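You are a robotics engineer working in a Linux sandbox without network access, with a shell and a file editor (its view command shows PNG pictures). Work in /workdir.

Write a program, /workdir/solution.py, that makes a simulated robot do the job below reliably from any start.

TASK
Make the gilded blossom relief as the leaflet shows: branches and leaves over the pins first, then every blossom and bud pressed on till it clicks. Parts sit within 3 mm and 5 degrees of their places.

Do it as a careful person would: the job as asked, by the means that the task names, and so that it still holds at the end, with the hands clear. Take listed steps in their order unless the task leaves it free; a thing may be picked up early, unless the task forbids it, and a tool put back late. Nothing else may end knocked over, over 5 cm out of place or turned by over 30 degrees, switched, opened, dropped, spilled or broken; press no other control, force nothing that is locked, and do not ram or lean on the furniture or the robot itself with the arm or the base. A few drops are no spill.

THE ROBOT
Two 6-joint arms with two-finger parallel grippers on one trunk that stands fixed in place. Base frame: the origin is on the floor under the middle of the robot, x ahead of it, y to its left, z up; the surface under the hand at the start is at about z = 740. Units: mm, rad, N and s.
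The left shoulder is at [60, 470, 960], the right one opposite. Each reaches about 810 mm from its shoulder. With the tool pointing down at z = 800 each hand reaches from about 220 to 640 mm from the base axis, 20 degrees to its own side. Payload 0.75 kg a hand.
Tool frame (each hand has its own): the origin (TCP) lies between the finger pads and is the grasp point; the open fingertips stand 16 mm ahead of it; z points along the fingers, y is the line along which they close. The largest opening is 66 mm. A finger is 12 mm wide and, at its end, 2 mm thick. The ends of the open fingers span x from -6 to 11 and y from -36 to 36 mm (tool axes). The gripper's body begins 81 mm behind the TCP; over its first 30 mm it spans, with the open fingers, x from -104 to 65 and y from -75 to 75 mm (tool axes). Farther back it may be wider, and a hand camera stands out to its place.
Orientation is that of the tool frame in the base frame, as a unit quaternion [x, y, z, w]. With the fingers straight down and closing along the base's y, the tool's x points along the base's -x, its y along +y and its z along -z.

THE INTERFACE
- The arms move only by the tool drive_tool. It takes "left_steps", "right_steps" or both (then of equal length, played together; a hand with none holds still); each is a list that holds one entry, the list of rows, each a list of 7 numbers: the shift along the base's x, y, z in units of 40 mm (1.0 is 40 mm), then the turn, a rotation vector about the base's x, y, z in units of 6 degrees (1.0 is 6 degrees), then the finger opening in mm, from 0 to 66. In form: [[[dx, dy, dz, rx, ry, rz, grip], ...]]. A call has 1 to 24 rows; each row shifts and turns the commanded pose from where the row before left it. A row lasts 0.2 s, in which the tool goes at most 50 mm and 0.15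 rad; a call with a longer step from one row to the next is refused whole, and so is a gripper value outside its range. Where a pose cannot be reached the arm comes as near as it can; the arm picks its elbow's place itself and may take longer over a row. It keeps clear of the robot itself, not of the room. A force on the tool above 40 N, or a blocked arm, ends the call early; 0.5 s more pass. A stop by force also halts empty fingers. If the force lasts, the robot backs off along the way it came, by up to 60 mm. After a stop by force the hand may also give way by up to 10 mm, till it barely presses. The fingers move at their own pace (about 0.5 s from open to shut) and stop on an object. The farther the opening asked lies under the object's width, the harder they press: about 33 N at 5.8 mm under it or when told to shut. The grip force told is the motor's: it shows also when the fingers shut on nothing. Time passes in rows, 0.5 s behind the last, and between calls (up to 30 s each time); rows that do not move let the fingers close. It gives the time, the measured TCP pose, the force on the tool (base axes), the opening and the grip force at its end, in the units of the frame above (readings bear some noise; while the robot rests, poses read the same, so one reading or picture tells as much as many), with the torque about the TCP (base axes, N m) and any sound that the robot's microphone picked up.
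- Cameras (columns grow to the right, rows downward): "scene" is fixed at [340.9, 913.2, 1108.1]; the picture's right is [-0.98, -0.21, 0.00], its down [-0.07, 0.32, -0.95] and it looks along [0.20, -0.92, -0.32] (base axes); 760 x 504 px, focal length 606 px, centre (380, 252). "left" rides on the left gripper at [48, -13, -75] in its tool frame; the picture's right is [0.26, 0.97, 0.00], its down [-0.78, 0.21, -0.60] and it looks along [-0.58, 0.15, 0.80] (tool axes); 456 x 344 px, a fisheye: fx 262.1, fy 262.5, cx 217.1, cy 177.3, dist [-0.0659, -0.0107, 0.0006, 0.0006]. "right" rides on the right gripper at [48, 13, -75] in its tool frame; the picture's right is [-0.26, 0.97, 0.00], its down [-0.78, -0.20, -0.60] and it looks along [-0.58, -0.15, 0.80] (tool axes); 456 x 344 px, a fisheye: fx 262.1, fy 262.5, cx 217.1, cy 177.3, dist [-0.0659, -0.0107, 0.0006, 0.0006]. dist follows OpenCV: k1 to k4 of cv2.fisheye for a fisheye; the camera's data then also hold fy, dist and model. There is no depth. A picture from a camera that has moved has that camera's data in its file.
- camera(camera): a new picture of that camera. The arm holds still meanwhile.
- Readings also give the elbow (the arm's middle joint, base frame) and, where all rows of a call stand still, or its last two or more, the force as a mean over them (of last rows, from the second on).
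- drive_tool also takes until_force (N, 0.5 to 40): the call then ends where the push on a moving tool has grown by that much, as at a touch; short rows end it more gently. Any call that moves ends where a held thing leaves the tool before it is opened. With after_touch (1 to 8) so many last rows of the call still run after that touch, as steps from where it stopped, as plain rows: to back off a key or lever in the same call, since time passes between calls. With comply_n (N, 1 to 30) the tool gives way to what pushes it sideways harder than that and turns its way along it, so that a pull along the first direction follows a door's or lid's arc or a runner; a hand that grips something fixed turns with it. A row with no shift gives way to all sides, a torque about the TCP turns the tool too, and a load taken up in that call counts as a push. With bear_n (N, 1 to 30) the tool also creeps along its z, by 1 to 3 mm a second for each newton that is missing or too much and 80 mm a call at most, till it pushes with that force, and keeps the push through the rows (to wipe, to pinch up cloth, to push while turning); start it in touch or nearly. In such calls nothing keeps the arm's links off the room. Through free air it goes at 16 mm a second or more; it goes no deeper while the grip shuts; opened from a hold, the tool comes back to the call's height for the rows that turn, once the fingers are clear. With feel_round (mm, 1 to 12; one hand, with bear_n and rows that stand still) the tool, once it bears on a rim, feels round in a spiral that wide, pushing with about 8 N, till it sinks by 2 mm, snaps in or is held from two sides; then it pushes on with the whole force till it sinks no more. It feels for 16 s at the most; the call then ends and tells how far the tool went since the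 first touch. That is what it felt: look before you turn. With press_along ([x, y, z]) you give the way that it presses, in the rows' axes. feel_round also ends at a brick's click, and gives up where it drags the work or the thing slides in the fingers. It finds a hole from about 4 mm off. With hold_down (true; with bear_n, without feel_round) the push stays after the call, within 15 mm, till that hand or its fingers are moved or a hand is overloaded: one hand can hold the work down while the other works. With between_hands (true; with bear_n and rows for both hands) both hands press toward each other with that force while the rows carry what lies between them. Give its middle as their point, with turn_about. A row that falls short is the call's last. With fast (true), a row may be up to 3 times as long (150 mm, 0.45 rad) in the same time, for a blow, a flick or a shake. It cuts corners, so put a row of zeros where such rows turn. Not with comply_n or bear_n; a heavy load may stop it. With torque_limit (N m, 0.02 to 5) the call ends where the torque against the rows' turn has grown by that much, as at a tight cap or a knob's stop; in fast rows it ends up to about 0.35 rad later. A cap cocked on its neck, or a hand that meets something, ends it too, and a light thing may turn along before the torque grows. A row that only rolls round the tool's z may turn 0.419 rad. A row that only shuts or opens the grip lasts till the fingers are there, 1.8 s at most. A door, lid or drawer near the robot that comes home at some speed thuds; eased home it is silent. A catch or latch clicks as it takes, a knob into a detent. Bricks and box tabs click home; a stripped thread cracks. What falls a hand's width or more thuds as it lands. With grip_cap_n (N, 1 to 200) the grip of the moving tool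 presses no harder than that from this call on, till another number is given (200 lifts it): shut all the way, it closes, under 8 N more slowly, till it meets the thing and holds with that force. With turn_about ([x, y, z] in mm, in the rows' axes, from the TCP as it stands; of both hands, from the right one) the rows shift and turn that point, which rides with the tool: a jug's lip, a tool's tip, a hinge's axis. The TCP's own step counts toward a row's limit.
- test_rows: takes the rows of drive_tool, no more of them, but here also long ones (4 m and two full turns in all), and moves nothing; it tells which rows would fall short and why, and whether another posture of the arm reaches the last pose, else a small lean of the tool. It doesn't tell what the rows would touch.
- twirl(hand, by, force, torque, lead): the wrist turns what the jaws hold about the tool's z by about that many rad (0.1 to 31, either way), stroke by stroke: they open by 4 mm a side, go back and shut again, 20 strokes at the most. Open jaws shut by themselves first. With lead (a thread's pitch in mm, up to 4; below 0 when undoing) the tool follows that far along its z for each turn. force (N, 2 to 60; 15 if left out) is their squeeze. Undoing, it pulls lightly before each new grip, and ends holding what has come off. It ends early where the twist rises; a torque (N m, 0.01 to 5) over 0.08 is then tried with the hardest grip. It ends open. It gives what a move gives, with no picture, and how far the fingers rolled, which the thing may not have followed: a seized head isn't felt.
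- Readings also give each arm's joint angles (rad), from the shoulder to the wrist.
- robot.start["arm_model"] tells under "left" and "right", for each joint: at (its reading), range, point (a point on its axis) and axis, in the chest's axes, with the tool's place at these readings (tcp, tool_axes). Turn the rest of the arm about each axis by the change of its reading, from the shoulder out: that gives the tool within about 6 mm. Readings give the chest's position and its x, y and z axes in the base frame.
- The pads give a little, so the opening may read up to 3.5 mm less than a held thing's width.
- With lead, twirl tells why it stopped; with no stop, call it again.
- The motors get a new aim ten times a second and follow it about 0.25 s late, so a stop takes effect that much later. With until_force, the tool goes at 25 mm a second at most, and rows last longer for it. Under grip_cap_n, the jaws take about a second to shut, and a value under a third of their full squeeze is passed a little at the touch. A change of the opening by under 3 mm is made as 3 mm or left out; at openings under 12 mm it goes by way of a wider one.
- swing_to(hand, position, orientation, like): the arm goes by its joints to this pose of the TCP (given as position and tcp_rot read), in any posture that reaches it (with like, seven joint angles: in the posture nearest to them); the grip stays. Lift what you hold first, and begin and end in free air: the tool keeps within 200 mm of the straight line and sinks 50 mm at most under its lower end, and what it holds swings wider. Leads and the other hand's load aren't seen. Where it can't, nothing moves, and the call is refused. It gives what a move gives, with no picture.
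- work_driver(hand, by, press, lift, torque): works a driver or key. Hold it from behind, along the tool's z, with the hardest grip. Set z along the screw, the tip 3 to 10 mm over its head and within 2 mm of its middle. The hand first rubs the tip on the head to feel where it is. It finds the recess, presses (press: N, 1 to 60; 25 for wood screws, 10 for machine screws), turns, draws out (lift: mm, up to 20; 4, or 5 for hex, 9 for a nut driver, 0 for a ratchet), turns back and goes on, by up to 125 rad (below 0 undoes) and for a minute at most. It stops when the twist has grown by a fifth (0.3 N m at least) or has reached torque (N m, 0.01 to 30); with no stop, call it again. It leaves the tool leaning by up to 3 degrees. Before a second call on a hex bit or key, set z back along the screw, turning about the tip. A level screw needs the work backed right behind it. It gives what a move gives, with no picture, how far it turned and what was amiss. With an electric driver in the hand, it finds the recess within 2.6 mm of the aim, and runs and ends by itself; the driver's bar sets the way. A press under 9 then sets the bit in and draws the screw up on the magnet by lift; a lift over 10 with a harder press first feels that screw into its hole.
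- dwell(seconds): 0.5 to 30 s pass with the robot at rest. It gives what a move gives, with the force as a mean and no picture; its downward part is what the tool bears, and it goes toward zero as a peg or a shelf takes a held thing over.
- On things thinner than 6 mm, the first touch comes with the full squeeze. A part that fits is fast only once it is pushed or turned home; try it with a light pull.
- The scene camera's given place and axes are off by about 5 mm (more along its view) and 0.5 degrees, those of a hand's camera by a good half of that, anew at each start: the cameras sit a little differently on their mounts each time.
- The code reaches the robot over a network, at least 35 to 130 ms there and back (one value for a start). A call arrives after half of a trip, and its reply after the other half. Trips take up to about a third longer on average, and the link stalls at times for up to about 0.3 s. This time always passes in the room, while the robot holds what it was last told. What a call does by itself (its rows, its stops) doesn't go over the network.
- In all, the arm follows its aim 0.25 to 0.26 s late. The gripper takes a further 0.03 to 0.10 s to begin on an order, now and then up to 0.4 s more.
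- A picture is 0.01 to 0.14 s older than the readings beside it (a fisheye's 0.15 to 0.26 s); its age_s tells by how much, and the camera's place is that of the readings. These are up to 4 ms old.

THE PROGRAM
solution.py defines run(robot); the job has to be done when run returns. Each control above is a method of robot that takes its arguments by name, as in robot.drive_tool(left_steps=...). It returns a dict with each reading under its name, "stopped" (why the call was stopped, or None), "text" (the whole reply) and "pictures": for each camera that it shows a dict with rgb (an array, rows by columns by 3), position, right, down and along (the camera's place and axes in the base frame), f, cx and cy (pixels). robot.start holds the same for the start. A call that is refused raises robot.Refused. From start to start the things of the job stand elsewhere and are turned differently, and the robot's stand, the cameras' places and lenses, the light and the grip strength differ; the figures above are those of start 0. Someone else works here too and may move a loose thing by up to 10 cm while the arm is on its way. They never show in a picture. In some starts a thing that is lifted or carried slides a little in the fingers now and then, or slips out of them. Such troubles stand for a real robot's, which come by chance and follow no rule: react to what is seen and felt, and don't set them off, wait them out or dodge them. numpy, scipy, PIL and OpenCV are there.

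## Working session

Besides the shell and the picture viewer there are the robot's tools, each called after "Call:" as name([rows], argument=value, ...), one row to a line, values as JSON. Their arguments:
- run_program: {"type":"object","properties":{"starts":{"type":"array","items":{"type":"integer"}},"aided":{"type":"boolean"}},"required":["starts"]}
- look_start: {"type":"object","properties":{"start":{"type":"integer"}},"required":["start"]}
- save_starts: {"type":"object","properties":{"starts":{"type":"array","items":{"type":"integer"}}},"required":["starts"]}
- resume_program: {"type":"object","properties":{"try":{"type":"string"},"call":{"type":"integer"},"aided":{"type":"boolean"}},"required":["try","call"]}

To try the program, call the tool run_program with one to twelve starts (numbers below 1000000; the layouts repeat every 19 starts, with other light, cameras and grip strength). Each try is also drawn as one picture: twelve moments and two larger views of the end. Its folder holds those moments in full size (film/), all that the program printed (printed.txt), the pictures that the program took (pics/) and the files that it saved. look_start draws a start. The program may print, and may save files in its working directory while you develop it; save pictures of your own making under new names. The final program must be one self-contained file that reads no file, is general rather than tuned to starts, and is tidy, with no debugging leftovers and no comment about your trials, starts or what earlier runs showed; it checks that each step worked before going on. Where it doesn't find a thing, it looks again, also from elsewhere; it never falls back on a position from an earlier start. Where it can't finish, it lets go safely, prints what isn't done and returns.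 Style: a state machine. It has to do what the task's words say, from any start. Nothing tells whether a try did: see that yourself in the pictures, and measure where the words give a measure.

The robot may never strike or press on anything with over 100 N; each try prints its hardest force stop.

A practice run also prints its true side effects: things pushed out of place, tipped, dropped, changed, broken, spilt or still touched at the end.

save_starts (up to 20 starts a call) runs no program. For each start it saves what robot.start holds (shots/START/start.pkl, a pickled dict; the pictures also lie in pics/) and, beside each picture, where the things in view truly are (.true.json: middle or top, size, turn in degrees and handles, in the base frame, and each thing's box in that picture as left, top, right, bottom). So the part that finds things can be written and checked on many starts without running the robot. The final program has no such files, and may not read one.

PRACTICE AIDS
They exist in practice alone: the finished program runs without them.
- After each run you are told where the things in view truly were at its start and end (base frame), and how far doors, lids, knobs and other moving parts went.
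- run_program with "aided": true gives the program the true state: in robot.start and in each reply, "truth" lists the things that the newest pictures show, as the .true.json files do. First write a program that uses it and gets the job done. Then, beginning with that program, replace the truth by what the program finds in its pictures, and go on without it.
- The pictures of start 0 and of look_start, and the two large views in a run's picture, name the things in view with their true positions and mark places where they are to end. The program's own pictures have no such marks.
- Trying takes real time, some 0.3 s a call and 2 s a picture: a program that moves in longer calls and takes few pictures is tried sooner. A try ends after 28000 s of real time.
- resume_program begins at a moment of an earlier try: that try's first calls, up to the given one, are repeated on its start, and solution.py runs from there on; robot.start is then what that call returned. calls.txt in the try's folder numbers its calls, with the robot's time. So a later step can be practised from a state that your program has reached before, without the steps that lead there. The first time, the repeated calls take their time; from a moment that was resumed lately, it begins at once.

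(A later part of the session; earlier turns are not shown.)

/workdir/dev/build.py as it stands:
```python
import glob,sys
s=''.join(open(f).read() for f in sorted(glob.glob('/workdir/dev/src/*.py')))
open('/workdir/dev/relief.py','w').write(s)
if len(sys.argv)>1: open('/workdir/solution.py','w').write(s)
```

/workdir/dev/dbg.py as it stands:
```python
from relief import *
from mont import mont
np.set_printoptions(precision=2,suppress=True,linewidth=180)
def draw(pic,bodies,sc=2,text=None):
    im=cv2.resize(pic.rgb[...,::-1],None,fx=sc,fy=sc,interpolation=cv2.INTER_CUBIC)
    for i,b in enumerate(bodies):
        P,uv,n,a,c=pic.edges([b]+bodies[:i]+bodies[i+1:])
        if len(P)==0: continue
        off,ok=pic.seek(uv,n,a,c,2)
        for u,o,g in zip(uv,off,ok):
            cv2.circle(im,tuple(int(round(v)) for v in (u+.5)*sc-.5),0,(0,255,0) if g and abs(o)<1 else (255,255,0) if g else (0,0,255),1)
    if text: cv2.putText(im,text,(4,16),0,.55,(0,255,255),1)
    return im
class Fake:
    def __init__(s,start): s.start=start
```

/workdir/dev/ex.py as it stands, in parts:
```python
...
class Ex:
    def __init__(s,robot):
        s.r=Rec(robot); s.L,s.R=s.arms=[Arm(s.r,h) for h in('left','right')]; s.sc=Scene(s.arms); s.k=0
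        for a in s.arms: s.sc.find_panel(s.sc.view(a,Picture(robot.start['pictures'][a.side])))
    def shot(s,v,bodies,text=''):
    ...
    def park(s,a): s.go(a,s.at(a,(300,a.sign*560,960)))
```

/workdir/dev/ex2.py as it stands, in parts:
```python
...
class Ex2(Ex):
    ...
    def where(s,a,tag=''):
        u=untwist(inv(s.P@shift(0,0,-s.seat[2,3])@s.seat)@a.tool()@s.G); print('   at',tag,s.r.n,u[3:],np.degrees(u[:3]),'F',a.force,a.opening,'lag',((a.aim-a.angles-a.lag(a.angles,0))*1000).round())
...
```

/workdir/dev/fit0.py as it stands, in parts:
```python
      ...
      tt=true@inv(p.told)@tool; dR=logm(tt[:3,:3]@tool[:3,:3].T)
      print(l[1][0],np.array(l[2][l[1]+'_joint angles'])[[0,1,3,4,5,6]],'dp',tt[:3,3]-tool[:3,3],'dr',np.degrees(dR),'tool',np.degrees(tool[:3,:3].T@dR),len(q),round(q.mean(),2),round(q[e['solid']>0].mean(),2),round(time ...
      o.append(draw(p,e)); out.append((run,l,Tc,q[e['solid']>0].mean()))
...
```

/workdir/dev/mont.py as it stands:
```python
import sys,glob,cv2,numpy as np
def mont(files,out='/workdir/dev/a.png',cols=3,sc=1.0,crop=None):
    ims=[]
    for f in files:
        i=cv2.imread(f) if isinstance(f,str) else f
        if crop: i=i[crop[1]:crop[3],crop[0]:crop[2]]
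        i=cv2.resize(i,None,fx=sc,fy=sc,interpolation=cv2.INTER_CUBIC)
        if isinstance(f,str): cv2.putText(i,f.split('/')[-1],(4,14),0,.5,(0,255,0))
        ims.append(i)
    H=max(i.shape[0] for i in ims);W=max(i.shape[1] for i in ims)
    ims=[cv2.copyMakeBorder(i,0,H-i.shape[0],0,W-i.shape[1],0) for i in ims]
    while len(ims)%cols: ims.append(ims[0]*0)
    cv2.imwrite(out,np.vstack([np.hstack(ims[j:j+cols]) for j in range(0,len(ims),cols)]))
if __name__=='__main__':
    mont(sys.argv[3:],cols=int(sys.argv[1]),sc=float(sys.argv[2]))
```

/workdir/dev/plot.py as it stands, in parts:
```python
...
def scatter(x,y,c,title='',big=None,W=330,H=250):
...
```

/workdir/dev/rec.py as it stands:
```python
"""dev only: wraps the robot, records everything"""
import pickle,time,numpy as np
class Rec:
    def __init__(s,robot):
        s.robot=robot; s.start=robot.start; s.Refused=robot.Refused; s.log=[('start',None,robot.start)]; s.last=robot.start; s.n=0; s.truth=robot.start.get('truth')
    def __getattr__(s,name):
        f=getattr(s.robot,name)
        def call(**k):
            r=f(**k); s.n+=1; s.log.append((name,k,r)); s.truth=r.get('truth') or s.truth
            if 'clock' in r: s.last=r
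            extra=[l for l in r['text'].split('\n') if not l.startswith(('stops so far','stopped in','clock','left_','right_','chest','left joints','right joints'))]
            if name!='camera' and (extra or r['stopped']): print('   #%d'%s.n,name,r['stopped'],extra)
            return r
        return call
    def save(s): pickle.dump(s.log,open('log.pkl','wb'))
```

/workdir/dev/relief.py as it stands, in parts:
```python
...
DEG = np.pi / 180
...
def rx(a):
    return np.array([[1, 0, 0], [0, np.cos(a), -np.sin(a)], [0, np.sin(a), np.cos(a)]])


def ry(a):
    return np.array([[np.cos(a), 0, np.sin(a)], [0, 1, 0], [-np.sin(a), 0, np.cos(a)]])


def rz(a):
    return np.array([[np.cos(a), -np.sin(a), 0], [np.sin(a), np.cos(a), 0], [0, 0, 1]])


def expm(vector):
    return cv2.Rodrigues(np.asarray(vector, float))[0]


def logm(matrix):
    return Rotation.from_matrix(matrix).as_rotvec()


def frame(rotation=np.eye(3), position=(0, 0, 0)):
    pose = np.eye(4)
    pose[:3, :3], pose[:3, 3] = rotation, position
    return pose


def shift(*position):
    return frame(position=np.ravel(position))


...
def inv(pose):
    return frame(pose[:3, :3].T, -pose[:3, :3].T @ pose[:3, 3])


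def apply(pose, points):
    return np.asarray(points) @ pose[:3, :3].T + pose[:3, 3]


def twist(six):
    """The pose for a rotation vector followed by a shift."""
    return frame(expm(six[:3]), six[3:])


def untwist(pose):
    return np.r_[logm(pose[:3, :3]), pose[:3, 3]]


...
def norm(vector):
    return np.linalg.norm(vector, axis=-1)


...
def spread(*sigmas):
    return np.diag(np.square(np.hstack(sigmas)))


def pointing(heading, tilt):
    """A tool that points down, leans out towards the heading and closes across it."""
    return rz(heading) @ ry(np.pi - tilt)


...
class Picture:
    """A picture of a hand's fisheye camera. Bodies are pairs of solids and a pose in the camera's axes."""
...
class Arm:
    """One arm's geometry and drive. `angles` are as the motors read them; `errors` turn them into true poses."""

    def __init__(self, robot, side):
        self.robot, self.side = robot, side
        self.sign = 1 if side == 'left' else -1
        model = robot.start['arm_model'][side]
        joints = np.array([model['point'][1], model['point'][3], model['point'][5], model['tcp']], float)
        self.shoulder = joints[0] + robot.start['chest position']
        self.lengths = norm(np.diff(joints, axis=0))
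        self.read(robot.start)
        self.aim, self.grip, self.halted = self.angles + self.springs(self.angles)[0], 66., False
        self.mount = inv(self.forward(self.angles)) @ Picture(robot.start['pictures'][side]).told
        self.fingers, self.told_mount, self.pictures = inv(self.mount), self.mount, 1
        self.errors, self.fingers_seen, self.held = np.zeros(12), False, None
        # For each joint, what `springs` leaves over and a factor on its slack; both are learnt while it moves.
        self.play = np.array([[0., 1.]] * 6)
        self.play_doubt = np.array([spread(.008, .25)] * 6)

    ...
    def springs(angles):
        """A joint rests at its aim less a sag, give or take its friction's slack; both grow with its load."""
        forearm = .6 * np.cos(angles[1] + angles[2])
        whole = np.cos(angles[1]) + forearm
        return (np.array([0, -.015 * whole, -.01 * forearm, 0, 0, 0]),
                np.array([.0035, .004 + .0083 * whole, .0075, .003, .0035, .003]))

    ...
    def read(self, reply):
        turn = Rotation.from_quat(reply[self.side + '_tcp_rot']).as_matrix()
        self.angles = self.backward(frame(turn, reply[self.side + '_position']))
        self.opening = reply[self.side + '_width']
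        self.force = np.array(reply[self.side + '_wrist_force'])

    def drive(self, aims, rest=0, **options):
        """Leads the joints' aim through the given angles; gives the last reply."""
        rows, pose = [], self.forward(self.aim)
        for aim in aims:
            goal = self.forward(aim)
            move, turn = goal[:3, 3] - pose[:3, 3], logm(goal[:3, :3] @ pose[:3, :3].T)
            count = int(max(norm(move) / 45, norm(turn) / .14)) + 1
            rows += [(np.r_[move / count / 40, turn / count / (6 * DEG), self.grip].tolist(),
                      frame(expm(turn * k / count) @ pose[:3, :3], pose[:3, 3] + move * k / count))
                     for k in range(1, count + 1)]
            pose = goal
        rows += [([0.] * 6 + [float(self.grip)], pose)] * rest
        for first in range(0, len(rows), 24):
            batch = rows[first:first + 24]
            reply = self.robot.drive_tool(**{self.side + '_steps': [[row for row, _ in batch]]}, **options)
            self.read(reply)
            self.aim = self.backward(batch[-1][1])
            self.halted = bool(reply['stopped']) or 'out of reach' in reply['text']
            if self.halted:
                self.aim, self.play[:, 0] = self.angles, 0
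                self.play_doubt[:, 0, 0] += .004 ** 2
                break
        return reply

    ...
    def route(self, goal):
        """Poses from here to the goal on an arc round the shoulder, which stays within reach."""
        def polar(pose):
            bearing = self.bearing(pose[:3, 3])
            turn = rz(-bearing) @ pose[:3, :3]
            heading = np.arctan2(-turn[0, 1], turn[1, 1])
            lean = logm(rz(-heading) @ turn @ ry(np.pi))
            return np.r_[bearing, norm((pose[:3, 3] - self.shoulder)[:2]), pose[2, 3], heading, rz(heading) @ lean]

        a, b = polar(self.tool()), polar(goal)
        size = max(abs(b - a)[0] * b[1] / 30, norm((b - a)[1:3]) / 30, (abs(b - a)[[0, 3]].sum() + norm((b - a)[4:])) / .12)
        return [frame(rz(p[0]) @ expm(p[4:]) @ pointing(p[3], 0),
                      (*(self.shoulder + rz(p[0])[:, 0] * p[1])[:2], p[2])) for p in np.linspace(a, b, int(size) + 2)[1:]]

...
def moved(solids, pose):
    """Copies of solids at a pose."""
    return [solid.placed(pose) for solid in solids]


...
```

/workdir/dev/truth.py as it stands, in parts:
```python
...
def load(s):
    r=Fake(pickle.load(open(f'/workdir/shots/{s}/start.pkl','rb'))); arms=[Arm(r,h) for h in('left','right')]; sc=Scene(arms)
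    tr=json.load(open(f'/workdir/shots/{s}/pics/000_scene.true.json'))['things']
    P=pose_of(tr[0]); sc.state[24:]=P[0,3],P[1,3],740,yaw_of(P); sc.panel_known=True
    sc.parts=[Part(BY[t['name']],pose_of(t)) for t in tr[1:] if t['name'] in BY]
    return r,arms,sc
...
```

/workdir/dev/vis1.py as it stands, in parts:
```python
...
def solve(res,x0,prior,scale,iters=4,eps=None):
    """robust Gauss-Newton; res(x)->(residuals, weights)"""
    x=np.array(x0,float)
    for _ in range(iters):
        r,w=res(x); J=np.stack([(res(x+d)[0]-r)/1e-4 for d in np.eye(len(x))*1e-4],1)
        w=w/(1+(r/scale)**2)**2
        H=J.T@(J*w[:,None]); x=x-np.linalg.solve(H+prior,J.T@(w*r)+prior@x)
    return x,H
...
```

```bash
cd /workdir/dev; python3 - <<'E'
import pickle
log=pickle.load(open('../runs/010_start7/log.pkl','rb'))
print([{k:v for k,v in r['pictures']['left'].items() if k!='rgb'} for n,k,r in log if n=='camera'][0]); print(log[0][2]['arm_model']['left']['point'],log[0][2]['arm_model']['left']['tool_axes'])
E
cat > src/d_arm.py <<'E'
# ---------------------------------------------------------------- the arms

LINK_TO_TOOL = ry(np.pi / 2)
REACH = 592.
JOINTS = [0, 1, 3, 4, 5, 6]
FINE_JOINTS = [1, 3, 4, 5]
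TIP = np.array([4., 0., 14.])


class Arm:
    """One arm's geometry and drive. `angles` are as the motors read them; `errors` turn them into true poses."""

    def __init__(self, robot, side):
        self.robot, self.side = robot, side
        self.sign = 1 if side == 'left' else -1
        model = robot.start['arm_model'][side]
        joints = np.array([model['point'][1], model['point'][3], model['point'][5], model['tcp']], float)
        self.shoulder = joints[0] + robot.start['chest position']
        self.lengths = norm(np.diff(joints, axis=0))
        self.senses, self.zeros, self.readings = np.array([-self.sign, 1, 1, -self.sign, 1, -self.sign]), 0., 0
        self.read(robot.start)
        self.aim, self.grip, self.halted = self.angles + self.springs(self.angles)[0], 66., False
        self.mount = inv(self.forward(self.angles)) @ Picture(robot.start['pictures'][side]).told
        self.fingers, self.errors, self.fingers_seen, self.held = inv(self.mount), np.zeros(12), False, None
        # For each joint, what `springs` leaves over and a factor on its slack; both are learnt while it moves.
        self.play = np.array([[0., 1.]] * 6)
        self.play_doubt = np.array([spread(.008, .2)] * 6)

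    def forward(self, angles):
        upper = rz(angles[0]) @ ry(angles[1])
        lower = upper @ ry(angles[2])
        hand = lower @ rx(angles[3]) @ ry(angles[4]) @ rx(angles[5])
        return frame(hand @ LINK_TO_TOOL, self.shoulder + self.lengths @ [upper[:, 0], lower[:, 0], hand[:, 0]])

    def backward(self, pose):
        a, b, c = self.lengths
        wrist = pose[:3, 3] - c * pose[:3, 2] - self.shoulder
        d = min(norm(wrist), a + b - 1e-3)
        waist = np.arctan2(wrist[1], wrist[0])
        upper = -np.arctan2(wrist[2], norm(wrist[:2])) - np.arccos((a * a + d * d - b * b) / (2 * a * d))
        elbow = np.arccos((d * d - a * a - b * b) / (2 * a * b))
        m = (rz(waist) @ ry(upper + elbow)).T @ pose[:3, :3] @ LINK_TO_TOOL.T
        return np.array([waist, upper, elbow, np.arctan2(m[1, 0], -m[2, 0]), np.arccos(np.clip(m[0, 0], -1, 1)),
                         np.arctan2(m[0, 1], m[0, 2])])

    def slopes(self, angles):
        """How the tool turns and shifts, in its own axes, with each joint."""
        back = inv(self.forward(angles))
        return np.array([untwist(back @ self.forward(angles + step)) for step in np.eye(6) * 1e-5]).T / 1e-5

    def camera(self, angles, errors=None):
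        errors = self.errors if errors is None else errors
        return self.forward(angles + errors[:6]) @ self.mount @ twist(errors[6:])

    def tool(self, angles=None):
        return self.camera(self.angles if angles is None else angles) @ self.fingers

    def angles_for(self, tool):
        return self.backward(tool @ inv(self.mount @ twist(self.errors[6:]) @ self.fingers)) - self.errors[:6]

    def stretch(self, tool):
        return norm(tool[:3, 3] - self.lengths[2] * tool[:3, 2] - self.shoulder)

    def reaches(self, tool):
        if not 230 < self.stretch(tool) < REACH:
            return False
        angles = self.angles_for(tool)
        return .3 < angles[4] < 2.1 and abs(angles[3]) < 1.7 and abs(angles[5]) < 2.8

    def bearing(self, point):
        return np.arctan2(point[1] - self.shoulder[1], point[0] - self.shoulder[0])

    def read(self, reply):
        """Blends the joints' readings with the tool's, which are finer in position."""
        pose = frame(Rotation.from_quat(reply[self.side + '_tcp_rot']).as_matrix(), reply[self.side + '_position'])
        joints, angles = np.array(reply[self.side + '_joint angles'])[JOINTS] * self.senses, self.backward(pose)
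        self.readings += 1
        self.zeros += (angles - joints - self.zeros) / self.readings
        weighted = self.slopes(angles) * np.repeat([.6, .006], 3)[:, None]
        self.angles = angles + np.linalg.solve(weighted.T @ weighted + np.eye(6), joints + self.zeros - angles)
        self.opening = reply[self.side + '_width']
        self.force = np.array(reply[self.side + '_wrist_force'])

    @staticmethod
    def springs(angles):
        """A joint rests at its aim less a sag, give or take its friction's slack; both grow with its load."""
        forearm = .6 * np.cos(angles[1] + angles[2])
        whole = np.cos(angles[1]) + forearm
        return (np.array([0, -.015 * whole, -.01 * forearm, 0, 0, 0]),
                np.array([.0025, .003 + .008 * whole, .005, .0025, .003, .0025]))

    def band(self, angles):
        sag, slack = self.springs(angles)
        return sag + self.play[:, 0], slack * self.play[:, 1]

    def learn(self, moved, travel):
        sag, slack = self.springs(self.angles)
        for joint, lag in enumerate(self.aim - self.angles - sag):
            play, doubt = self.play[joint], self.play_doubt[joint]
            doubt += spread(.0012 + .006 * travel, .02)
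            if abs(moved[joint]) > .0015:
                row = np.array([1, np.sign(moved[joint]) * slack[joint]])
                gain = doubt @ row / (row @ doubt @ row + (.001 + .004 * travel) ** 2)
                play += gain * (lag - row @ play)
                doubt -= np.outer(gain, row @ doubt)
            play[1] = np.clip(play[1], .5, 1.6)
            play[0] = np.clip(play[0], lag - play[1] * slack[joint], lag + play[1] * slack[joint])

    def drive(self, aims, rest=0, **options):
        """Leads the joints' aim through the given angles; gives the last reply."""
        rows, pose = [], self.forward(self.aim)
        for aim in aims:
            goal = self.forward(aim)
            move, turn = goal[:3, 3] - pose[:3, 3], logm(goal[:3, :3] @ pose[:3, :3].T)
            count = int(max(norm(move) / 45, norm(turn) / .14)) + 1
            rows += [(np.r_[move / count / 40, turn / count / (6 * DEG), self.grip].tolist(),
                      frame(expm(turn * k / count) @ pose[:3, :3], pose[:3, 3] + move * k / count))
                     for k in range(1, count + 1)]
            pose = goal
        rows += [([0.] * 6 + [float(self.grip)], pose)] * rest
        for first in range(0, len(rows), 24):
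            batch = rows[first:first + 24]
            reply = self.robot.drive_tool(**{self.side + '_steps': [[row for row, _ in batch]]}, **options)
            self.read(reply)
            self.aim = self.backward(batch[-1][1])
            self.halted = bool(reply['stopped']) or 'out of reach' in reply['text']
            if self.halted:
                self.aim, self.play[:, 0] = self.angles, 0
                self.play_doubt[:, 0, 0] += .004 ** 2
                break
        return reply

    def follow(self, path, rest=1, free=True, **options):
        """Goes through joint angles, with the joints' sag and slack allowed for; learns these in free air."""
        centre, slack = self.band(self.angles)
        aims, path, ways = [], [self.angles, *path], (self.aim - self.angles - centre) / slack
        for before, goal in zip(path, path[1:]):
            ways = np.where(abs(goal - before) > .0008, np.sign(goal - before), np.clip(ways, -.5, .5))
            centre, slack = self.band(goal)
            aims.append(goal + centre + ways * slack)
        reply = self.drive(aims, rest, **options)
        if free and not self.halted:
            self.learn(self.angles - path[-2], min(abs(np.diff(path, axis=0)).sum(), 1))
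        return reply

    def move(self, tools, **options):
        return self.follow([self.angles_for(tool) for tool in tools], **options)

    def fine_angles(self, goal, point):
        """Angles that bring a point of the tool to the goal by shoulder and wrist alone, and the lean that is left."""
        angles = self.angles.copy()
        for _ in range(3):
            tool = self.tool(angles)
            slopes = self.slopes(angles)[:, FINE_JOINTS]
            turns = tool[:3, :3] @ slopes[:3]
            shifts = tool[:3, :3] @ (slopes[3:] + np.cross(slopes[:3].T, point).T)
            left = logm(goal[:3, :3] @ tool[:3, :3].T)
            angles[FINE_JOINTS] += np.linalg.lstsq(np.vstack([shifts, turns * [[3], [3], [60]]]),
                                                   np.r_[apply(goal, point) - apply(tool, point), left * [3, 3, 60]],
                                                   rcond=None)[0]
        return angles, norm(left)

    def nudge(self, goal, point=TIP, lean=.02, **options):
        """One short move. Waist and elbow stick and jump, so they stay if the hand need lean only a little."""
        angles, left = self.fine_angles(goal, point)
        return self.follow([angles if left < lean else self.angles_for(goal)], **options)

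    def miss(self, goal, point=TIP):
        return apply(goal, point) - apply(self.tool(), point)

    def route(self, goal):
        """Poses from here to the goal on an arc round the shoulder, which stays within reach."""
        def polar(pose):
            bearing = self.bearing(pose[:3, 3])
            turn = rz(-bearing) @ pose[:3, :3]
            heading = np.arctan2(-turn[0, 1], turn[1, 1])
            lean = logm(rz(-heading) @ turn @ ry(np.pi))
            return np.r_[bearing, norm((pose[:3, 3] - self.shoulder)[:2]), pose[2, 3], heading, rz(heading) @ lean]

        a, b = polar(self.tool()), polar(goal)
        size = max(abs(b - a)[0] * b[1] / 30, norm((b - a)[1:3]) / 30, (abs(b - a)[[0, 3]].sum() + norm((b - a)[4:])) / .12)
        return [frame(rz(p[0]) @ expm(p[4:]) @ pointing(p[3], 0),
                      (*(self.shoulder + rz(p[0])[:, 0] * p[1])[:2], p[2])) for p in np.linspace(a, b, int(size) + 2)[1:]]

    def photograph(self):
        data = self.robot.camera(camera=self.side)['pictures'][self.side]
        self.drive([], rest=1)
        return Picture(data)


E
python3 build.py
cat > ../solution.py <<'E'
import sys; sys.path.insert(0,'/workdir/dev')
from ex import *
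import pickle
def run(robot):
    x=Ex(robot); rng=np.random.default_rng(2); np.set_printoptions(precision=1); D=[]
    for a,b_ in ((x.R,x.L),(x.L,x.R)):
      x.park(b_)
      for i in range(7):
        while True:
            r=rng.uniform(400,680); b=-a.sign*rng.uniform(20,65)*DEG; p=a.shoulder+[r*np.cos(b),r*np.sin(b),-130]
            T=frame(pointing(b+rng.uniform(-.3,.3),rng.choice([0,0,18,25])*DEG),p)
            if a.reaches(T) and a.stretch(T)>(555 if i%2 else 300): break
        a.move(a.route(shift(0,0,28)@T)); o=[a.miss(shift(0,0,28)@T)]; T=shift(*rng.normal(0,1,2),0)@T
        for dz in (12,5,5,'cam',2,2,0,-3,-6,-10):
            if dz=='cam': q=a.angles; a.photograph(); cr=(a.angles-q)*1000; T=shift(*rng.normal(0,.5,2),0)@T; continue
            g=shift(0,0,dz)@T; a.nudge(g); o.append(rz(-b)@a.miss(g))
        D.append(o); print(round(a.stretch(T)),*o,'lean %.1f'%np.degrees(norm(untwist(inv(g)@a.tool())[:3])),'creep',cr)
      print(a.play[:,0]*1000,a.play[:,1])
    print(np.sqrt(np.mean(np.square(D),0)).T)
E
```

```text
{'position': array([ 386.3,  180. , 1020.1]), 'right': array([-0.1245,  0.9922,  0.0106]), 'down': array([0.8087, 0.0953, 0.5805]), 'along': array([ 0.5749,  0.0808, -0.8142]), 'f': 262.1, 'cx': 217.1, 'cy': 177.3, 'fy': 262.5, 'dist': array([-0.0659, -0.0107,  0.0006,  0.0006]), 'model': 'fisheye', 'age_s': 0.222}
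[[60.0, 470.0, -48.0], [60.0, 470.0, 0.0], [60.0, 470.0, 0.0], [140.6, 321.7, 255.1], [235.7, 146.8, 274.3], [283.2, 59.4, 283.9], [282.3, 61.0, 179.2]] [[-1.0, 0.0042, 0.0077], [0.0043, 0.9999, 0.0151], [-0.0076, 0.0152, -0.9999]]
```

Call:
run_program(starts=[7], aided=true)

```text
start 7: the program ran to its end; ended at 192 s after 171 calls; force stops 0; side effects: none; picture: runs/011_start7/film.png
truly, at the start (base frame, mm): gilded panel middle [495.0, 49.0, 758.0], turned -89.0 degrees; thick branch middle [436.0, 299.0, 744.0], turned -121.0 degrees; long branch middle [595.0, 317.0, 744.0], turned -124.0 degrees; forked branch middle [385.0, 481.0, 744.0], turned -89.0 degrees; bent branch middle [524.0, 327.0, 744.0], turned -112.0 degrees; leaf rosette middle [677.0, 100.0, 744.0], turned -59.0 degrees; leaf rosette middle [662.0, 250.0, 744.0], turned -88.0 degrees; leaf rosette middle [695.0, 389.0, 744.0], turned -69.0 degrees; white blossom middle [409.0, -205.0, 747.0], turned -92.0 degrees; white blossom middle [519.0, -253.0, 747.0], turned -42.0 degrees; white blossom middle [703.0, -312.0, 747.0], turned -50.0 degrees; white blossom middle [430.0, -340.0, 747.0], turned 8.0 degrees; white blossom middle [650.0, -221.0, 747.0], turned 48.0 degrees; pink blossom middle [369.0, -262.0, 747.0], turned 100.0 degrees; pink blossom middle [488.0, -348.0, 747.0], turned 107.0 degrees; pink blossom middle [510.0, -141.0, 747.0], turned 132.0 degrees
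truly, at the end (base frame, mm): gilded panel middle [495.0, 49.0, 758.0], turned -89.0 degrees; thick branch middle [436.0, 299.0, 744.0], turned -121.0 degrees; long branch middle [595.0, 317.0, 744.0], turned -124.0 degrees; forked branch middle [385.0, 481.0, 744.0], turned -89.0 degrees; leaf rosette middle [677.0, 100.0, 744.0], turned -59.0 degrees; leaf rosette middle [662.0, 250.0, 744.0], turned -88.0 degrees; leaf rosette middle [695.0, 389.0, 744.0], turned -69.0 degrees; white blossom middle [409.0, -205.0, 747.0], turned -92.0 degrees; white blossom middle [519.0, -253.0, 747.0], turned -42.0 degrees; white blossom middle [703.0, -312.0, 747.0], turned -50.0 degrees; white blossom middle [430.0, -340.0, 747.0], turned 8.0 degrees; white blossom middle [650.0, -221.0, 747.0], turned 48.0 degrees; pink blossom middle [369.0, -262.0, 747.0], turned 100.0 degrees; pink blossom middle [488.0, -348.0, 747.0], turned 107.0 degrees; pink blossom middle [510.0, -141.0, 747.0], turned 132.0 degrees; pink blossom middle [640.0, -279.0, 747.0], turned -176.0 degrees
 0.1 -3.1  6.5  0.2 -6.3  0. ]
515 [ 3.1 -2.1  3. ] [-0.9  0.4 -4. ] [0.8 0.5 1.5] [0.7 0.5 1.5] [-0.9 -0.5 -0.7] [-0.5 -0.6  0.7] [0.3 0.9 0.3] [ 1.1 -0.4  0.6] [-1.8  0.4 -2.6] [0.3 0.7 0. ] lean 1.0 creep [ 0.1 -0.5 -0.2 -0.   0.2  0. ]
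591 [0.7 2.5 3.4] [-1.   0.1 -2.7] [ 0.9 -0.4  2.7] [-1.7  0.2 -3.9] [1.4 0.  4.3] [-2.  -0.4 -5.4] [ 0.3 -0.5  4.2] [-0.3 -0.2 -4.6] [-2.4 -1.2 -6.6] [-1.2  0.3 -6.3] lean 1.0 creep [-0.1 -0.3 -0.2  0.3 -0.4 -0. ]
409 [1.3 0.2 2.7] [ 0.5 -1.2 -4.5] [ 0.4 -0.5  0.7] [0.5 1.  0.8] [-0.6 -0.8 -0.3] [ 0.1  0.6 -0.2] [ 0.5  0.6 -0. ] [ 1.5 -0.8  1.2] [-1.4 -0.9 -0.6] [-1.7  0.5 -0.7] lean 0.4 creep [-0.1 -0.3 -0.3 -0.   0.1 -0. ]
[-1.6  1.9 -0.1 -2.8  3.5 -3.9] [0.8 0.8 0.5 0.5 0.5 0.5]
  go 86 miss [ 0.8 -1.1  0.6] [ 0.1  0.2 -0.3] F [ 4.4 -2.1  0.5] w 66.0
580 [ 1.4 -0.9  1.5] [ 0.7 -0.7  1. ] [-1.1 -0.8 -1.5] [ 0.2 -0.3  2.5] [-0.8 -0.1 -0.4] [-0.1  0.9  0.1] [-0.5  0.6 -1.9] [ 1.3 -0.4  3.6] [ 1.2 -2.2  2.6] [-1.  -0.5 -1.2] lean 0.5 creep [ 0.  -0.   0.1 -0.1 -0.1  0. ]
566 [-1.3 -1.9  0.8] [2.7 1.7 3.3] [-0.6 -0.1 -0.4] [-0.6  0.3 -0.3] [-1.1  1.  -3. ] [ 0.7 -0.6  0.2] [ 1.5 -0.4  1.7] [0.6 0.6 0.3] [-0.1  0.4  0.3] [-2.4 -1.1  0.1] lean 0.5 creep [ 0.1 -0.1 -0.1  0.1 -0.1  0.1]
397 [ 3.   0.3 -1.1] [0.6 0.1 0.2] [-0.8 -0.2 -0.1] [ 0.2 -0.3  0.7] [ 0.9  1.  -0.1] [ 1.  -0.4  2.1] [ 0.3  0.2 -0. ] [ 0.  -0.7  0.2] [-0.2 -0.5 -0.3] [-3.7  0.  -1.8] lean 0.8 creep [0.  0.1 0.2 0.  0.1 0. ]
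584 [ 0.4 -1.8  1.2] [-1.2  0.2 -2.3] [-0.5 -0.8  1.4] [-0.3  0.3 -1.9] [0.7 1.  3. ] [-0.2  0.8  1.3] [ 0.3 -0.9 -1.2] [ 0.5 -0.5 -0.1] [-2.2  0.5 -2.7] [-0.1  0.6  0.9] lean 0.9 creep [-0.  -0.4 -0.1 -0.   0.3 -0. ]
514 [ 1.6 -0.8  4.7] [-0.4 -0.6 -3.2] [-0.4  0.7 -1.3] [0.3 0.  1.4] [ 0.6 -0.8  0.8] [-0.6  0.1  0.3] [-0.1 -1.  -0.7] [ 1.1 -0.4  0.6] [ 1.1  0.7 -0.1] [ 0.2 -0.1  0. ] lean 1.0 creep [ 0.   0.2 -0.  -0.1 -0.1  0.1]
590 [-3.  -2.1 -1.8] [-0.4 -0.5 -0.2] [-0.3  3.3  0.4] [-0.2 -0.7  0.1] [-0.7 -1.1 -2. ] [0.2 0.5 1.1] [0.6 0.  1.7] [ 0.9 -0.1  1.9] [0.9 0.1 1.1] [ 0.4 -0.  -0.2] lean 0.9 creep [-0.1 -0.5 -0.1 -0.1  0.2 -0. ]
544 [2.2 3.4 2.2] [-0.5 -0.8 -0.8] [-0.4 -1.2 -2.1] [0.9 1.2 2.7] [-0.9  0.3 -1. ] [ 1.3 -0.1  1.3] [ 0.4 -0.1  0. ] [ 0.1 -0.1 -0.6] [-0.1  0.  -0.1] [-1.4  0.3 -2. ] lean 0.5 creep [ 0.1  1.  -1.4 -2.1  0.5  1.9]
[-1.5 -4.   0.8 -1.  -5.6  2.2] [0.9 1.  0.5 0.5 0.6 0.5]
[[2.  1.2 0.8 0.7 0.9 1.  0.6 1.  1.3 1.4]
 [1.8 1.2 1.  0.6 0.8 0.6 0.6 0.6 0.9 0.5]
 [2.9 3.5 2.7 2.  1.9 1.8 1.5 2.  2.5 1.9]]
```

```bash
cd /workdir/dev; cat > ../solution.py <<'E'
import sys; sys.path.insert(0,'/workdir/dev')
from ex import *
import pickle
def run(robot):
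    x=Ex(robot); D=[]; a=x.R; x.park(x.L); b=45*DEG
    T=frame(pointing(b,10*DEG),a.shoulder+[600*np.cos(b),600*np.sin(b),-100]); a.move(a.route(T))
    for js in ([1,3],[2,5],[0,4]):
        for st,n in ((1,40),(-1,40),(4,14),(-4,14),(10,7),(-10,7)):
            for i in range(n):
                d=np.zeros(6); d[js]=st/1000; r=a.drive([a.aim+d],1); D.append((js,st,a.aim,a.angles,r['right_joint angles'],a.force))
    pickle.dump(D,open('D.pkl','wb'))
E
cat > t3.py <<'E'
import pickle,numpy as np,glob; from plot import *; from mont import mont
D=pickle.load(open(sorted(glob.glob('../runs/*/D.pkl'))[-1],'rb')); o=[]
for j in range(6):
    d=[e for e in D if j in e[0]]; aim=np.array([e[2][j] for e in d])*1000; q=np.array([e[3][j] for e in d])*1000
    c=['r' if e[1]>0 else 'b' for e in d]
    o.append(scatter(np.arange(len(d)),aim-q,c,'lag j%d'%j,[True]*len(d),W=700,H=270))
mont(o,cols=2)
E
```

```text
(no output)
```

Call:
run_program(starts=[7], aided=true)

```text
start 7: the program ran to its end; ended at 388 s after 368 calls; force stops 0; side effects: none; picture: runs/012_start7/film.png
truly, at the start (base frame, mm): gilded panel middle [495.0, 49.0, 758.0], turned -89.0 degrees; thick branch middle [436.0, 299.0, 744.0], turned -121.0 degrees; long branch middle [595.0, 317.0, 744.0], turned -124.0 degrees; forked branch middle [385.0, 481.0, 744.0], turned -89.0 degrees; bent branch middle [524.0, 327.0, 744.0], turned -112.0 degrees; leaf rosette middle [677.0, 100.0, 744.0], turned -59.0 degrees; leaf rosette middle [662.0, 250.0, 744.0], turned -88.0 degrees; leaf rosette middle [695.0, 389.0, 744.0], turned -69.0 degrees; white blossom middle [409.0, -205.0, 747.0], turned -92.0 degrees; white blossom middle [519.0, -253.0, 747.0], turned -42.0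 degrees; white blossom middle [703.0, -312.0, 747.0], turned -50.0 degrees; white blossom middle [430.0, -340.0, 747.0], turned 8.0 degrees; white blossom middle [650.0, -221.0, 747.0], turned 48.0 degrees; pink blossom middle [369.0, -262.0, 747.0], turned 100.0 degrees; pink blossom middle [488.0, -348.0, 747.0], turned 107.0 degrees; pink blossom middle [510.0, -141.0, 747.0], turned 132.0 degrees
truly, at the end (base frame, mm): gilded panel middle [495.0, 49.0, 758.0], turned -89.0 degrees; thick branch middle [436.0, 299.0, 744.0], turned -121.0 degrees; long branch middle [595.0, 317.0, 744.0], turned -124.0 degrees; forked branch middle [385.0, 481.0, 744.0], turned -89.0 degrees; bent branch middle [524.0, 327.0, 744.0], turned -112.0 degrees; leaf rosette middle [677.0, 100.0, 744.0], turned -59.0 degrees; leaf rosette middle [662.0, 250.0, 744.0], turned -88.0 degrees; leaf rosette middle [695.0, 389.0, 744.0], turned -69.0 degrees; white blossom middle [409.0, -205.0, 747.0], turned -92.0 degrees; white blossom middle [519.0, -253.0, 747.0], turned -42.0 degrees; white blossom middle [703.0, -312.0, 747.0], turned -50.0 degrees; white blossom middle [430.0, -340.0, 747.0], turned 8.0 degrees; white blossom middle [650.0, -221.0, 747.0], turned 48.0 degrees; pink blossom middle [369.0, -262.0, 747.0], turned 100.0 degrees; pink blossom middle [488.0, -348.0, 747.0], turned 107.0 degrees; pink blossom middle [510.0, -141.0, 747.0], turned 132.0 degrees
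  go 1 miss [-0.26  0.04  0.81] [-0.22  0.1   0.24] F [ 3.  -0.1  1.3] w 66.0
```

```bash
cd /workdir/dev; python3 t3.py
```

```text
(no output)
```

View /workdir/dev/a.png

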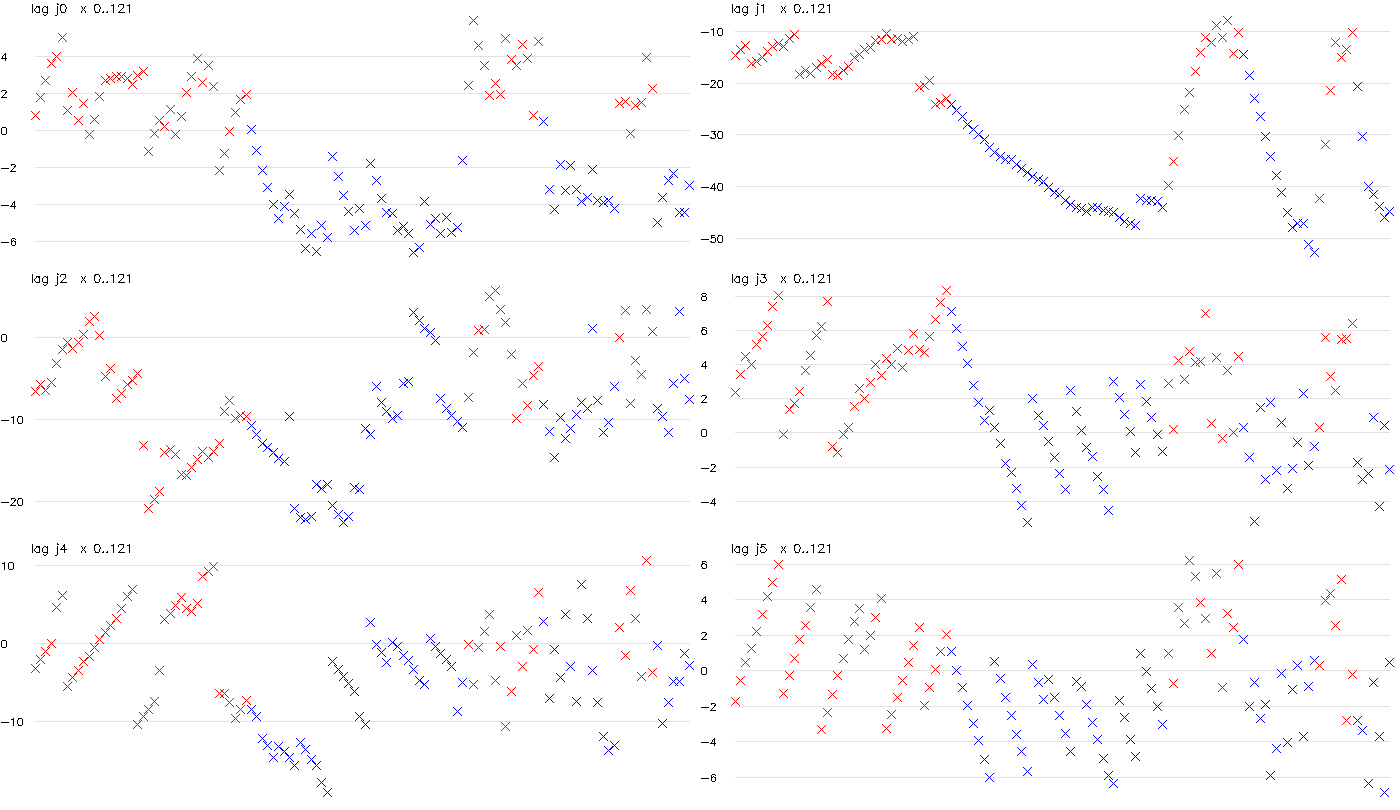

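```bash
cd /workdir/dev; python3 - <<'E'
import pickle,numpy as np,glob
from dbg import *
D=pickle.load(open(sorted(glob.glob('../runs/*/D.pkl'))[-1],'rb')); a=Arm(Fake(pickle.load(open('../shots/7/start.pkl','rb'))),'right')
np.set_printoptions(precision=1,formatter={'float':lambda v:'%6.1f'%v})
for s,e in ((122,156),(244,275)):
  for i in range(s,e):
    d=D[i]; A,Q=a.forward(d[2]),a.forward(d[3])
    print(i,(np.array(d[4])-D[i-1][4])[JOINTS]*1000,(d[2]-d[3])*1000,rz(-45*DEG)@(A[:3,3]-Q[:3,3]),d[5])
  print()
E
```

```text
122 [   0.0   -5.0    9.0    0.0   -5.0    0.0] [   0.2  -40.9   -6.6   -2.4    5.0   -1.7] [   5.1   -0.3   26.6] [  11.2   10.9   -2.0]
123 [   0.0    0.0    0.0    0.0    0.0    0.0] [   0.2  -40.5   -5.7   -2.1    5.0   -0.5] [   4.8   -0.2   26.1] [   9.5   11.6   -0.5]
124 [   0.0    0.0    2.0    0.0   -2.0    0.0] [   0.2  -39.4   -6.4   -2.1    6.6    0.5] [   4.6   -0.2   25.6] [  10.6   10.5   -2.6]
125 [   0.0   -2.0    0.0    0.0   11.0    0.0] [   0.4  -38.9   -5.5   -2.1   -3.9    1.2] [   6.4   -0.1   25.3] [   0.6    1.7   -2.4]
126 [   0.0    0.0   -2.0    0.0    0.0    0.0] [   0.3  -39.0   -3.1   -1.9   -4.4    2.2] [   5.9   -0.1   24.6] [   0.3    0.8   -2.6]
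127 [   0.0    0.0    0.0    0.0    1.0    0.0] [   0.1  -38.2   -1.5   -2.0   -5.2    3.2] [   5.5   -0.3   23.6] [   0.9    1.8   -2.1]
128 [   0.0    0.0    0.0    0.0   -1.0    0.0] [   0.2  -37.9   -0.6   -2.2   -4.2    4.2] [   5.1   -0.3   23.0] [   8.1    8.6   -1.3]
129 [   0.0   -2.0    2.0   -2.0    0.0    0.0] [  -0.1  -36.5   -1.3   -0.8   -3.6    5.0] [   5.0   -0.2   22.5] [   7.5    7.6   -1.3]
130 [   0.0    0.0    0.0    0.0   -2.0    0.0] [  -0.0  -36.0   -0.6   -0.6   -2.1    6.0] [   4.5   -0.1   21.9] [   9.0    8.0   -0.7]
131 [   0.0    0.0    0.0    0.0    3.0    9.0] [   0.1  -36.2    0.4   -0.3   -5.5   -1.3] [   4.9    0.1   21.8] [   0.4   -0.5   -2.5]
132 [   0.0    0.0    0.0    0.0    2.0    0.0] [   0.2  -36.1    1.9   -0.2   -6.9   -0.3] [   4.8    0.1   21.2] [   4.0    4.1   -1.4]
133 [   0.0   -2.0    0.0    0.0    0.0    0.0] [   0.1  -35.3    2.5   -0.1   -6.6    0.7] [   4.5    0.1   20.5] [   4.5    4.3   -1.4]
134 [   0.0    0.0    3.0    0.0   -3.0    0.0] [   0.2  -35.2    0.3   -0.2   -4.1    1.8] [   4.6    0.1   21.1] [   9.8    8.9   -0.9]
135 [   0.0    0.0    6.0   -2.0   -4.0    0.0] [  -0.3  -34.3   -4.7    1.1   -0.3    2.6] [   5.0    0.1   22.1] [   6.5    5.7   -0.9]
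136 [   0.0   -1.0    0.0    0.0    0.0    0.0] [  -0.3  -33.9   -3.7    1.0   -0.1    3.6] [   4.7    0.1   21.5] [   4.8    5.3   -1.4]
137 [   0.0    0.0    5.0    0.0   -3.0    0.0] [  -0.4  -33.4   -7.5    1.5    2.9    4.5] [   5.0    0.1   22.3] [  10.2    9.9   -0.5]
138 [   0.0    0.0    0.0    0.0    1.0    9.0] [   0.0  -32.9   -6.8    1.6    1.3   -3.3] [   5.1    0.3   21.9] [   4.3    3.8   -2.0]
139 [   0.0    0.0    0.0    0.0    0.0    0.0] [   0.0  -32.6   -5.8    1.6    1.1   -2.3] [   4.9    0.3   21.3] [   3.6    4.6   -2.4]
140 [   0.0   -2.0    0.0    0.0    0.0    0.0] [   0.0  -32.0   -5.3    1.6    1.2   -1.3] [   4.7    0.3   20.8] [   7.8    8.2   -0.7]
141 [   0.0    0.0    0.0    0.0    0.0    0.0] [   0.1  -31.5   -4.4    1.6    0.9   -0.3] [   4.4    0.4   20.2] [   6.4    7.6   -2.2]
142 [   0.0    0.0   10.0    0.0   -5.0    0.0] [  -0.0  -31.2  -13.2    1.6    5.9    0.7] [   5.7    0.3   22.7] [   6.4    7.2   -1.1]
143 [   0.0   -2.0    9.0    0.0   -3.0    0.0] [   0.1  -30.6  -20.9    1.5   10.3    1.8] [   6.8    0.4   24.7] [  10.8   10.1   -1.5]
144 [   0.0    0.0    0.0    0.0    0.0    0.0] [   0.1  -30.1  -19.8    1.5   10.1    2.8] [   6.5    0.4   24.1] [   5.2    3.7   -3.0]
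145 [   0.0    0.0    0.0   -2.0    0.0    0.0] [  -0.7  -29.7  -18.8    2.6    9.9    3.5] [   6.2    0.2   23.5] [   4.1    4.2   -1.5]
146 [   0.0    0.0   -4.0    6.0   12.0    3.0] [   0.1  -28.9  -14.0   -2.6   -2.5    1.2] [   7.4   -0.4   21.8] [   3.5    4.7   -1.6]
147 [   0.0   -2.0    0.0   -2.0   -2.0    0.0] [  -0.2  -28.2  -13.6   -1.0   -0.5    2.0] [   6.8   -0.3   21.2] [   4.8    4.4   -1.1]
148 [   0.0    0.0    2.0    0.0   -5.0    0.0] [  -0.0  -27.5  -14.3   -1.2    4.2    3.0] [   5.9   -0.2   20.8] [   9.3    8.4   -0.6]
149 [   0.0    0.0    4.0    0.0   -2.0    0.0] [   0.1  -27.3  -16.8   -1.2    6.8    4.1] [   6.1   -0.2   21.5] [   8.8    9.3   -1.1]
150 [   0.0   -1.0    1.0    0.0    0.0    9.0] [  -0.0  -26.6  -16.8   -0.4    6.9   -3.3] [   6.0   -0.0   21.1] [   5.3    5.6   -2.2]
151 [   0.0    0.0    0.0    0.0    0.0    0.0] [  -0.0  -26.3  -15.9    0.0    6.5   -2.5] [   5.8    0.0   20.6] [   7.4    6.5   -1.5]
152 [   0.0    0.0    0.0    0.0    0.0    0.0] [  -0.0  -26.1  -14.9    0.0    6.4   -1.5] [   5.5    0.0   20.1] [   7.2    5.6   -1.4]
153 [   0.0    0.0    0.0    0.0    0.0    0.0] [  -0.1  -25.9  -14.0    0.0    6.2   -0.5] [   5.3   -0.0   19.7] [   8.1    8.1   -0.4]
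154 [   0.0   -2.0    2.0    0.0    0.0    0.0] [  -0.0  -24.9  -14.7    0.1    6.9    0.5] [   5.3    0.0   19.3] [   7.1    6.2   -0.7]
155 [   0.0    0.0    0.0    0.0    0.0    0.0] [  -0.2  -24.6  -13.9    0.0    6.6    1.4] [   5.1   -0.1   18.9] [   7.1    6.1   -1.0]

244 [   0.0    0.0   -2.0    0.0    0.0    0.0] [   0.8  -21.8   -6.2   -0.1   -3.3    0.4] [   4.4    0.5   15.3] [  -0.5   -1.2    0.3]
245 [   0.0    0.0    0.0    0.0    0.0    0.0] [   1.8  -21.8   -5.9   -0.1   -2.1    0.4] [   4.1    1.1   15.1] [  -1.6    0.0    0.1]
246 [   0.0    0.0    0.0    0.0    0.0    0.0] [   2.7  -21.7   -5.8   -0.2   -1.1    0.4] [   3.8    1.6   15.0] [  -1.3   -2.5    0.2]
247 [   0.0    0.0    0.0    0.0    0.0    0.0] [   3.6  -21.6   -5.6   -0.2   -0.0    0.4] [   3.5    2.2   14.9] [  -1.1   -1.5    0.3]
248 [   0.0    0.0    0.0    0.0   -4.0    0.0] [   4.0  -21.8   -6.3   -0.5    4.7    0.3] [   2.8    2.4   15.0] [   5.5    6.1    1.1]
249 [   0.0    0.0    2.0    0.0    0.0    0.0] [   5.0  -21.2   -7.6   -0.5    6.1    0.3] [   2.8    3.0   15.1] [   5.3    5.9    0.5]
250 [   6.0    0.0   -3.0   -4.0   12.0    0.0] [   1.1  -21.2   -5.0    3.4   -5.5    0.3] [   4.5    1.3   14.6] [  -4.2   -4.8   -0.4]
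251 [   0.0    0.0    0.0    0.0    0.0    0.0] [   2.1  -21.2   -4.7    3.4   -4.4    0.3] [   4.1    1.9   14.4] [  -0.8   -1.9    0.4]
252 [   3.0    0.0    0.0    0.0    0.0    0.0] [   0.5  -21.2   -4.8    3.5   -3.4    0.1] [   4.0    1.0   14.4] [   0.4   -0.9   -0.8]
253 [   0.0    0.0    0.0    0.0    0.0    0.0] [   1.4  -21.2   -4.7    3.4   -2.3    0.1] [   3.7    1.6   14.4] [   0.1   -0.7   -0.6]
254 [   2.0    0.0    0.0    0.0    0.0    3.0] [  -0.2  -21.1   -4.9    3.4   -1.6   -2.8] [   3.7    0.6   14.4] [   0.6    0.4   -0.1]
255 [   0.0    0.0    0.0    0.0    0.0    0.0] [   0.6  -21.2   -4.9    3.4   -0.6   -2.9] [   3.5    1.0   14.4] [   1.1    0.5    0.1]
256 [   0.0    0.0    0.0    4.0    0.0   -7.0] [   1.8  -21.0   -5.1   -0.8    0.5    3.8] [   3.3    1.0   14.3] [   1.0    1.0   -1.2]
257 [   0.0    0.0    0.0    0.0    0.0    0.0] [   2.7  -21.0   -5.2   -0.8    1.4    3.8] [   3.1    1.5   14.2] [   0.5    0.4   -0.7]
258 [   2.0    0.0    1.0    0.0    0.0    0.0] [   2.8  -20.7   -5.8   -0.1    2.3    4.2] [   3.0    1.7   14.2] [   3.8    2.3   -1.0]
259 [   0.0    0.0    0.0    0.0    0.0    0.0] [   2.9  -20.5   -5.6   -0.4    3.2    4.0] [   2.8    1.7   14.0] [   3.7    3.5   -0.4]
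260 [   1.0    0.0    0.0    0.0    0.0    0.0] [   2.9  -21.0   -5.8   -0.8    4.5    4.2] [   2.6    1.7   14.3] [   4.6    5.7    0.7]
261 [   2.0    0.0    2.0    0.0    0.0    2.0] [   2.8  -20.6   -7.1   -0.4    6.1    2.4] [   2.6    1.7   14.5] [   5.3    5.8    0.9]
262 [   0.0    0.0    0.0    0.0    0.0    2.0] [   2.5  -20.6   -7.2   -0.1    6.9    0.6] [   2.5    1.5   14.5] [   5.7    4.4    0.9]
263 [   2.0    0.0   -9.0    0.0   18.0    0.0] [   3.0  -21.0    1.3   -0.6  -10.4   -0.3] [   3.8    1.8   12.4] [  -7.7   -8.0   -0.9]
264 [   0.0    0.0    0.0    0.0    0.0    2.0] [   3.2  -20.9    1.5   -0.6   -9.3   -2.0] [   3.5    1.9   12.3] [  -1.5   -2.1    0.0]
265 [   5.0    0.0    0.0   -2.0    0.0    0.0] [  -1.2  -21.0    1.3    1.0   -8.4   -1.8] [   3.5   -0.4   12.4] [   2.0   -0.2    0.5]
266 [   0.0    0.0    0.0    0.0    0.0    0.0] [  -0.2  -21.0    1.3    1.0   -7.5   -1.8] [   3.3    0.2   12.3] [   0.2    0.4    0.3]
267 [   0.0    0.0    0.0    0.0   -4.0    0.0] [   0.6  -20.9    0.5    1.1   -3.4   -1.7] [   2.7    0.6   12.4] [   5.3    4.3    1.4]
268 [   2.0    0.0   11.0    0.0   -5.0    0.0] [   0.2  -20.0   -9.8    1.6    3.1   -1.5] [   3.8    0.6   15.0] [   6.0    6.2    0.5]
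269 [   0.0    0.0    0.0    0.0    0.0    0.0] [   1.2  -20.1   -9.9    1.4    3.8   -1.5] [   3.7    1.1   15.1] [   6.2    6.4    0.8]
270 [   2.0   -1.0    0.0    0.0    0.0    1.0] [  -0.2  -19.8  -10.0    1.7    4.9   -2.9] [   3.5    0.3   15.0] [   0.9    1.7   -0.1]
271 [   0.0    0.0    0.0    0.0    0.0    0.0] [   0.8  -19.8  -10.0    1.7    5.9   -2.9] [   3.3    0.9   14.9] [   1.6    1.3   -0.6]
272 [   0.0    0.0    0.0    4.0    2.0   -5.0] [   2.1  -19.2  -10.4   -2.2    4.5    2.7] [   3.6    0.9   14.7] [   1.1    1.0   -0.9]
273 [   0.0    0.0    0.0    0.0    2.0    0.0] [   2.9  -19.5   -9.7   -2.4    4.2    2.7] [   3.5    1.4   14.7] [  -2.2   -2.6   -0.5]
274 [   1.0    0.0    0.0    0.0    0.0   -2.0] [   3.9  -19.5   -9.7   -2.5    5.2    4.2] [   3.3    2.0   14.6] [   5.6    6.2    0.4]
```

```bash
cd /workdir/dev; cat > ../solution.py <<'E'
import sys; sys.path.insert(0,'/workdir/dev')
from ex import *
def run(robot):
    x=Ex(robot); a=x.R; x.park(x.L); np.set_printoptions(precision=0,linewidth=250)
    def row(r,d=(0,0,0)): return [*(np.array(d)/40).tolist(),*(np.array(r)/1000/(6*DEG)).tolist(),66.]
    for hd,ax,exc in ((0,2,0),(45,2,0),(0,2,60),(0,1,0),(0,1,60),(0,0,0)):
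        T=frame(pointing(hd*DEG,0),a.shoulder+[420,0,-100]); a.move(a.route(T)); P=a.forward(a.aim); q0=a.angles; o=[]; e=np.eye(3)[ax]; tot=0
        for i in range(44):
            lever=P[:3,2]*a.lengths[2]; mv=lambda t0,t1:(expm(e*t1/1000)-expm(e*t0/1000))@lever
            rows=[row(e*1,mv(i,i+1))] if not exc else [row(-e*exc,mv(i,i-exc)),row(e*0),row(e*(exc+1),mv(i-exc,i+1))]
            a.read(robot.drive_tool(right_steps=[rows+[row(e*0)]])); o.append((a.angles-q0)[[3,4,5][ax]]*1000)
        a.aim=a.backward(frame(expm(e*.044)@P[:3,:3],P[:3,3]+mv(0,44)))
        print(hd,ax,exc,' '.join('%.0f'%v for v in o))
E
```

```text
(no output)
```

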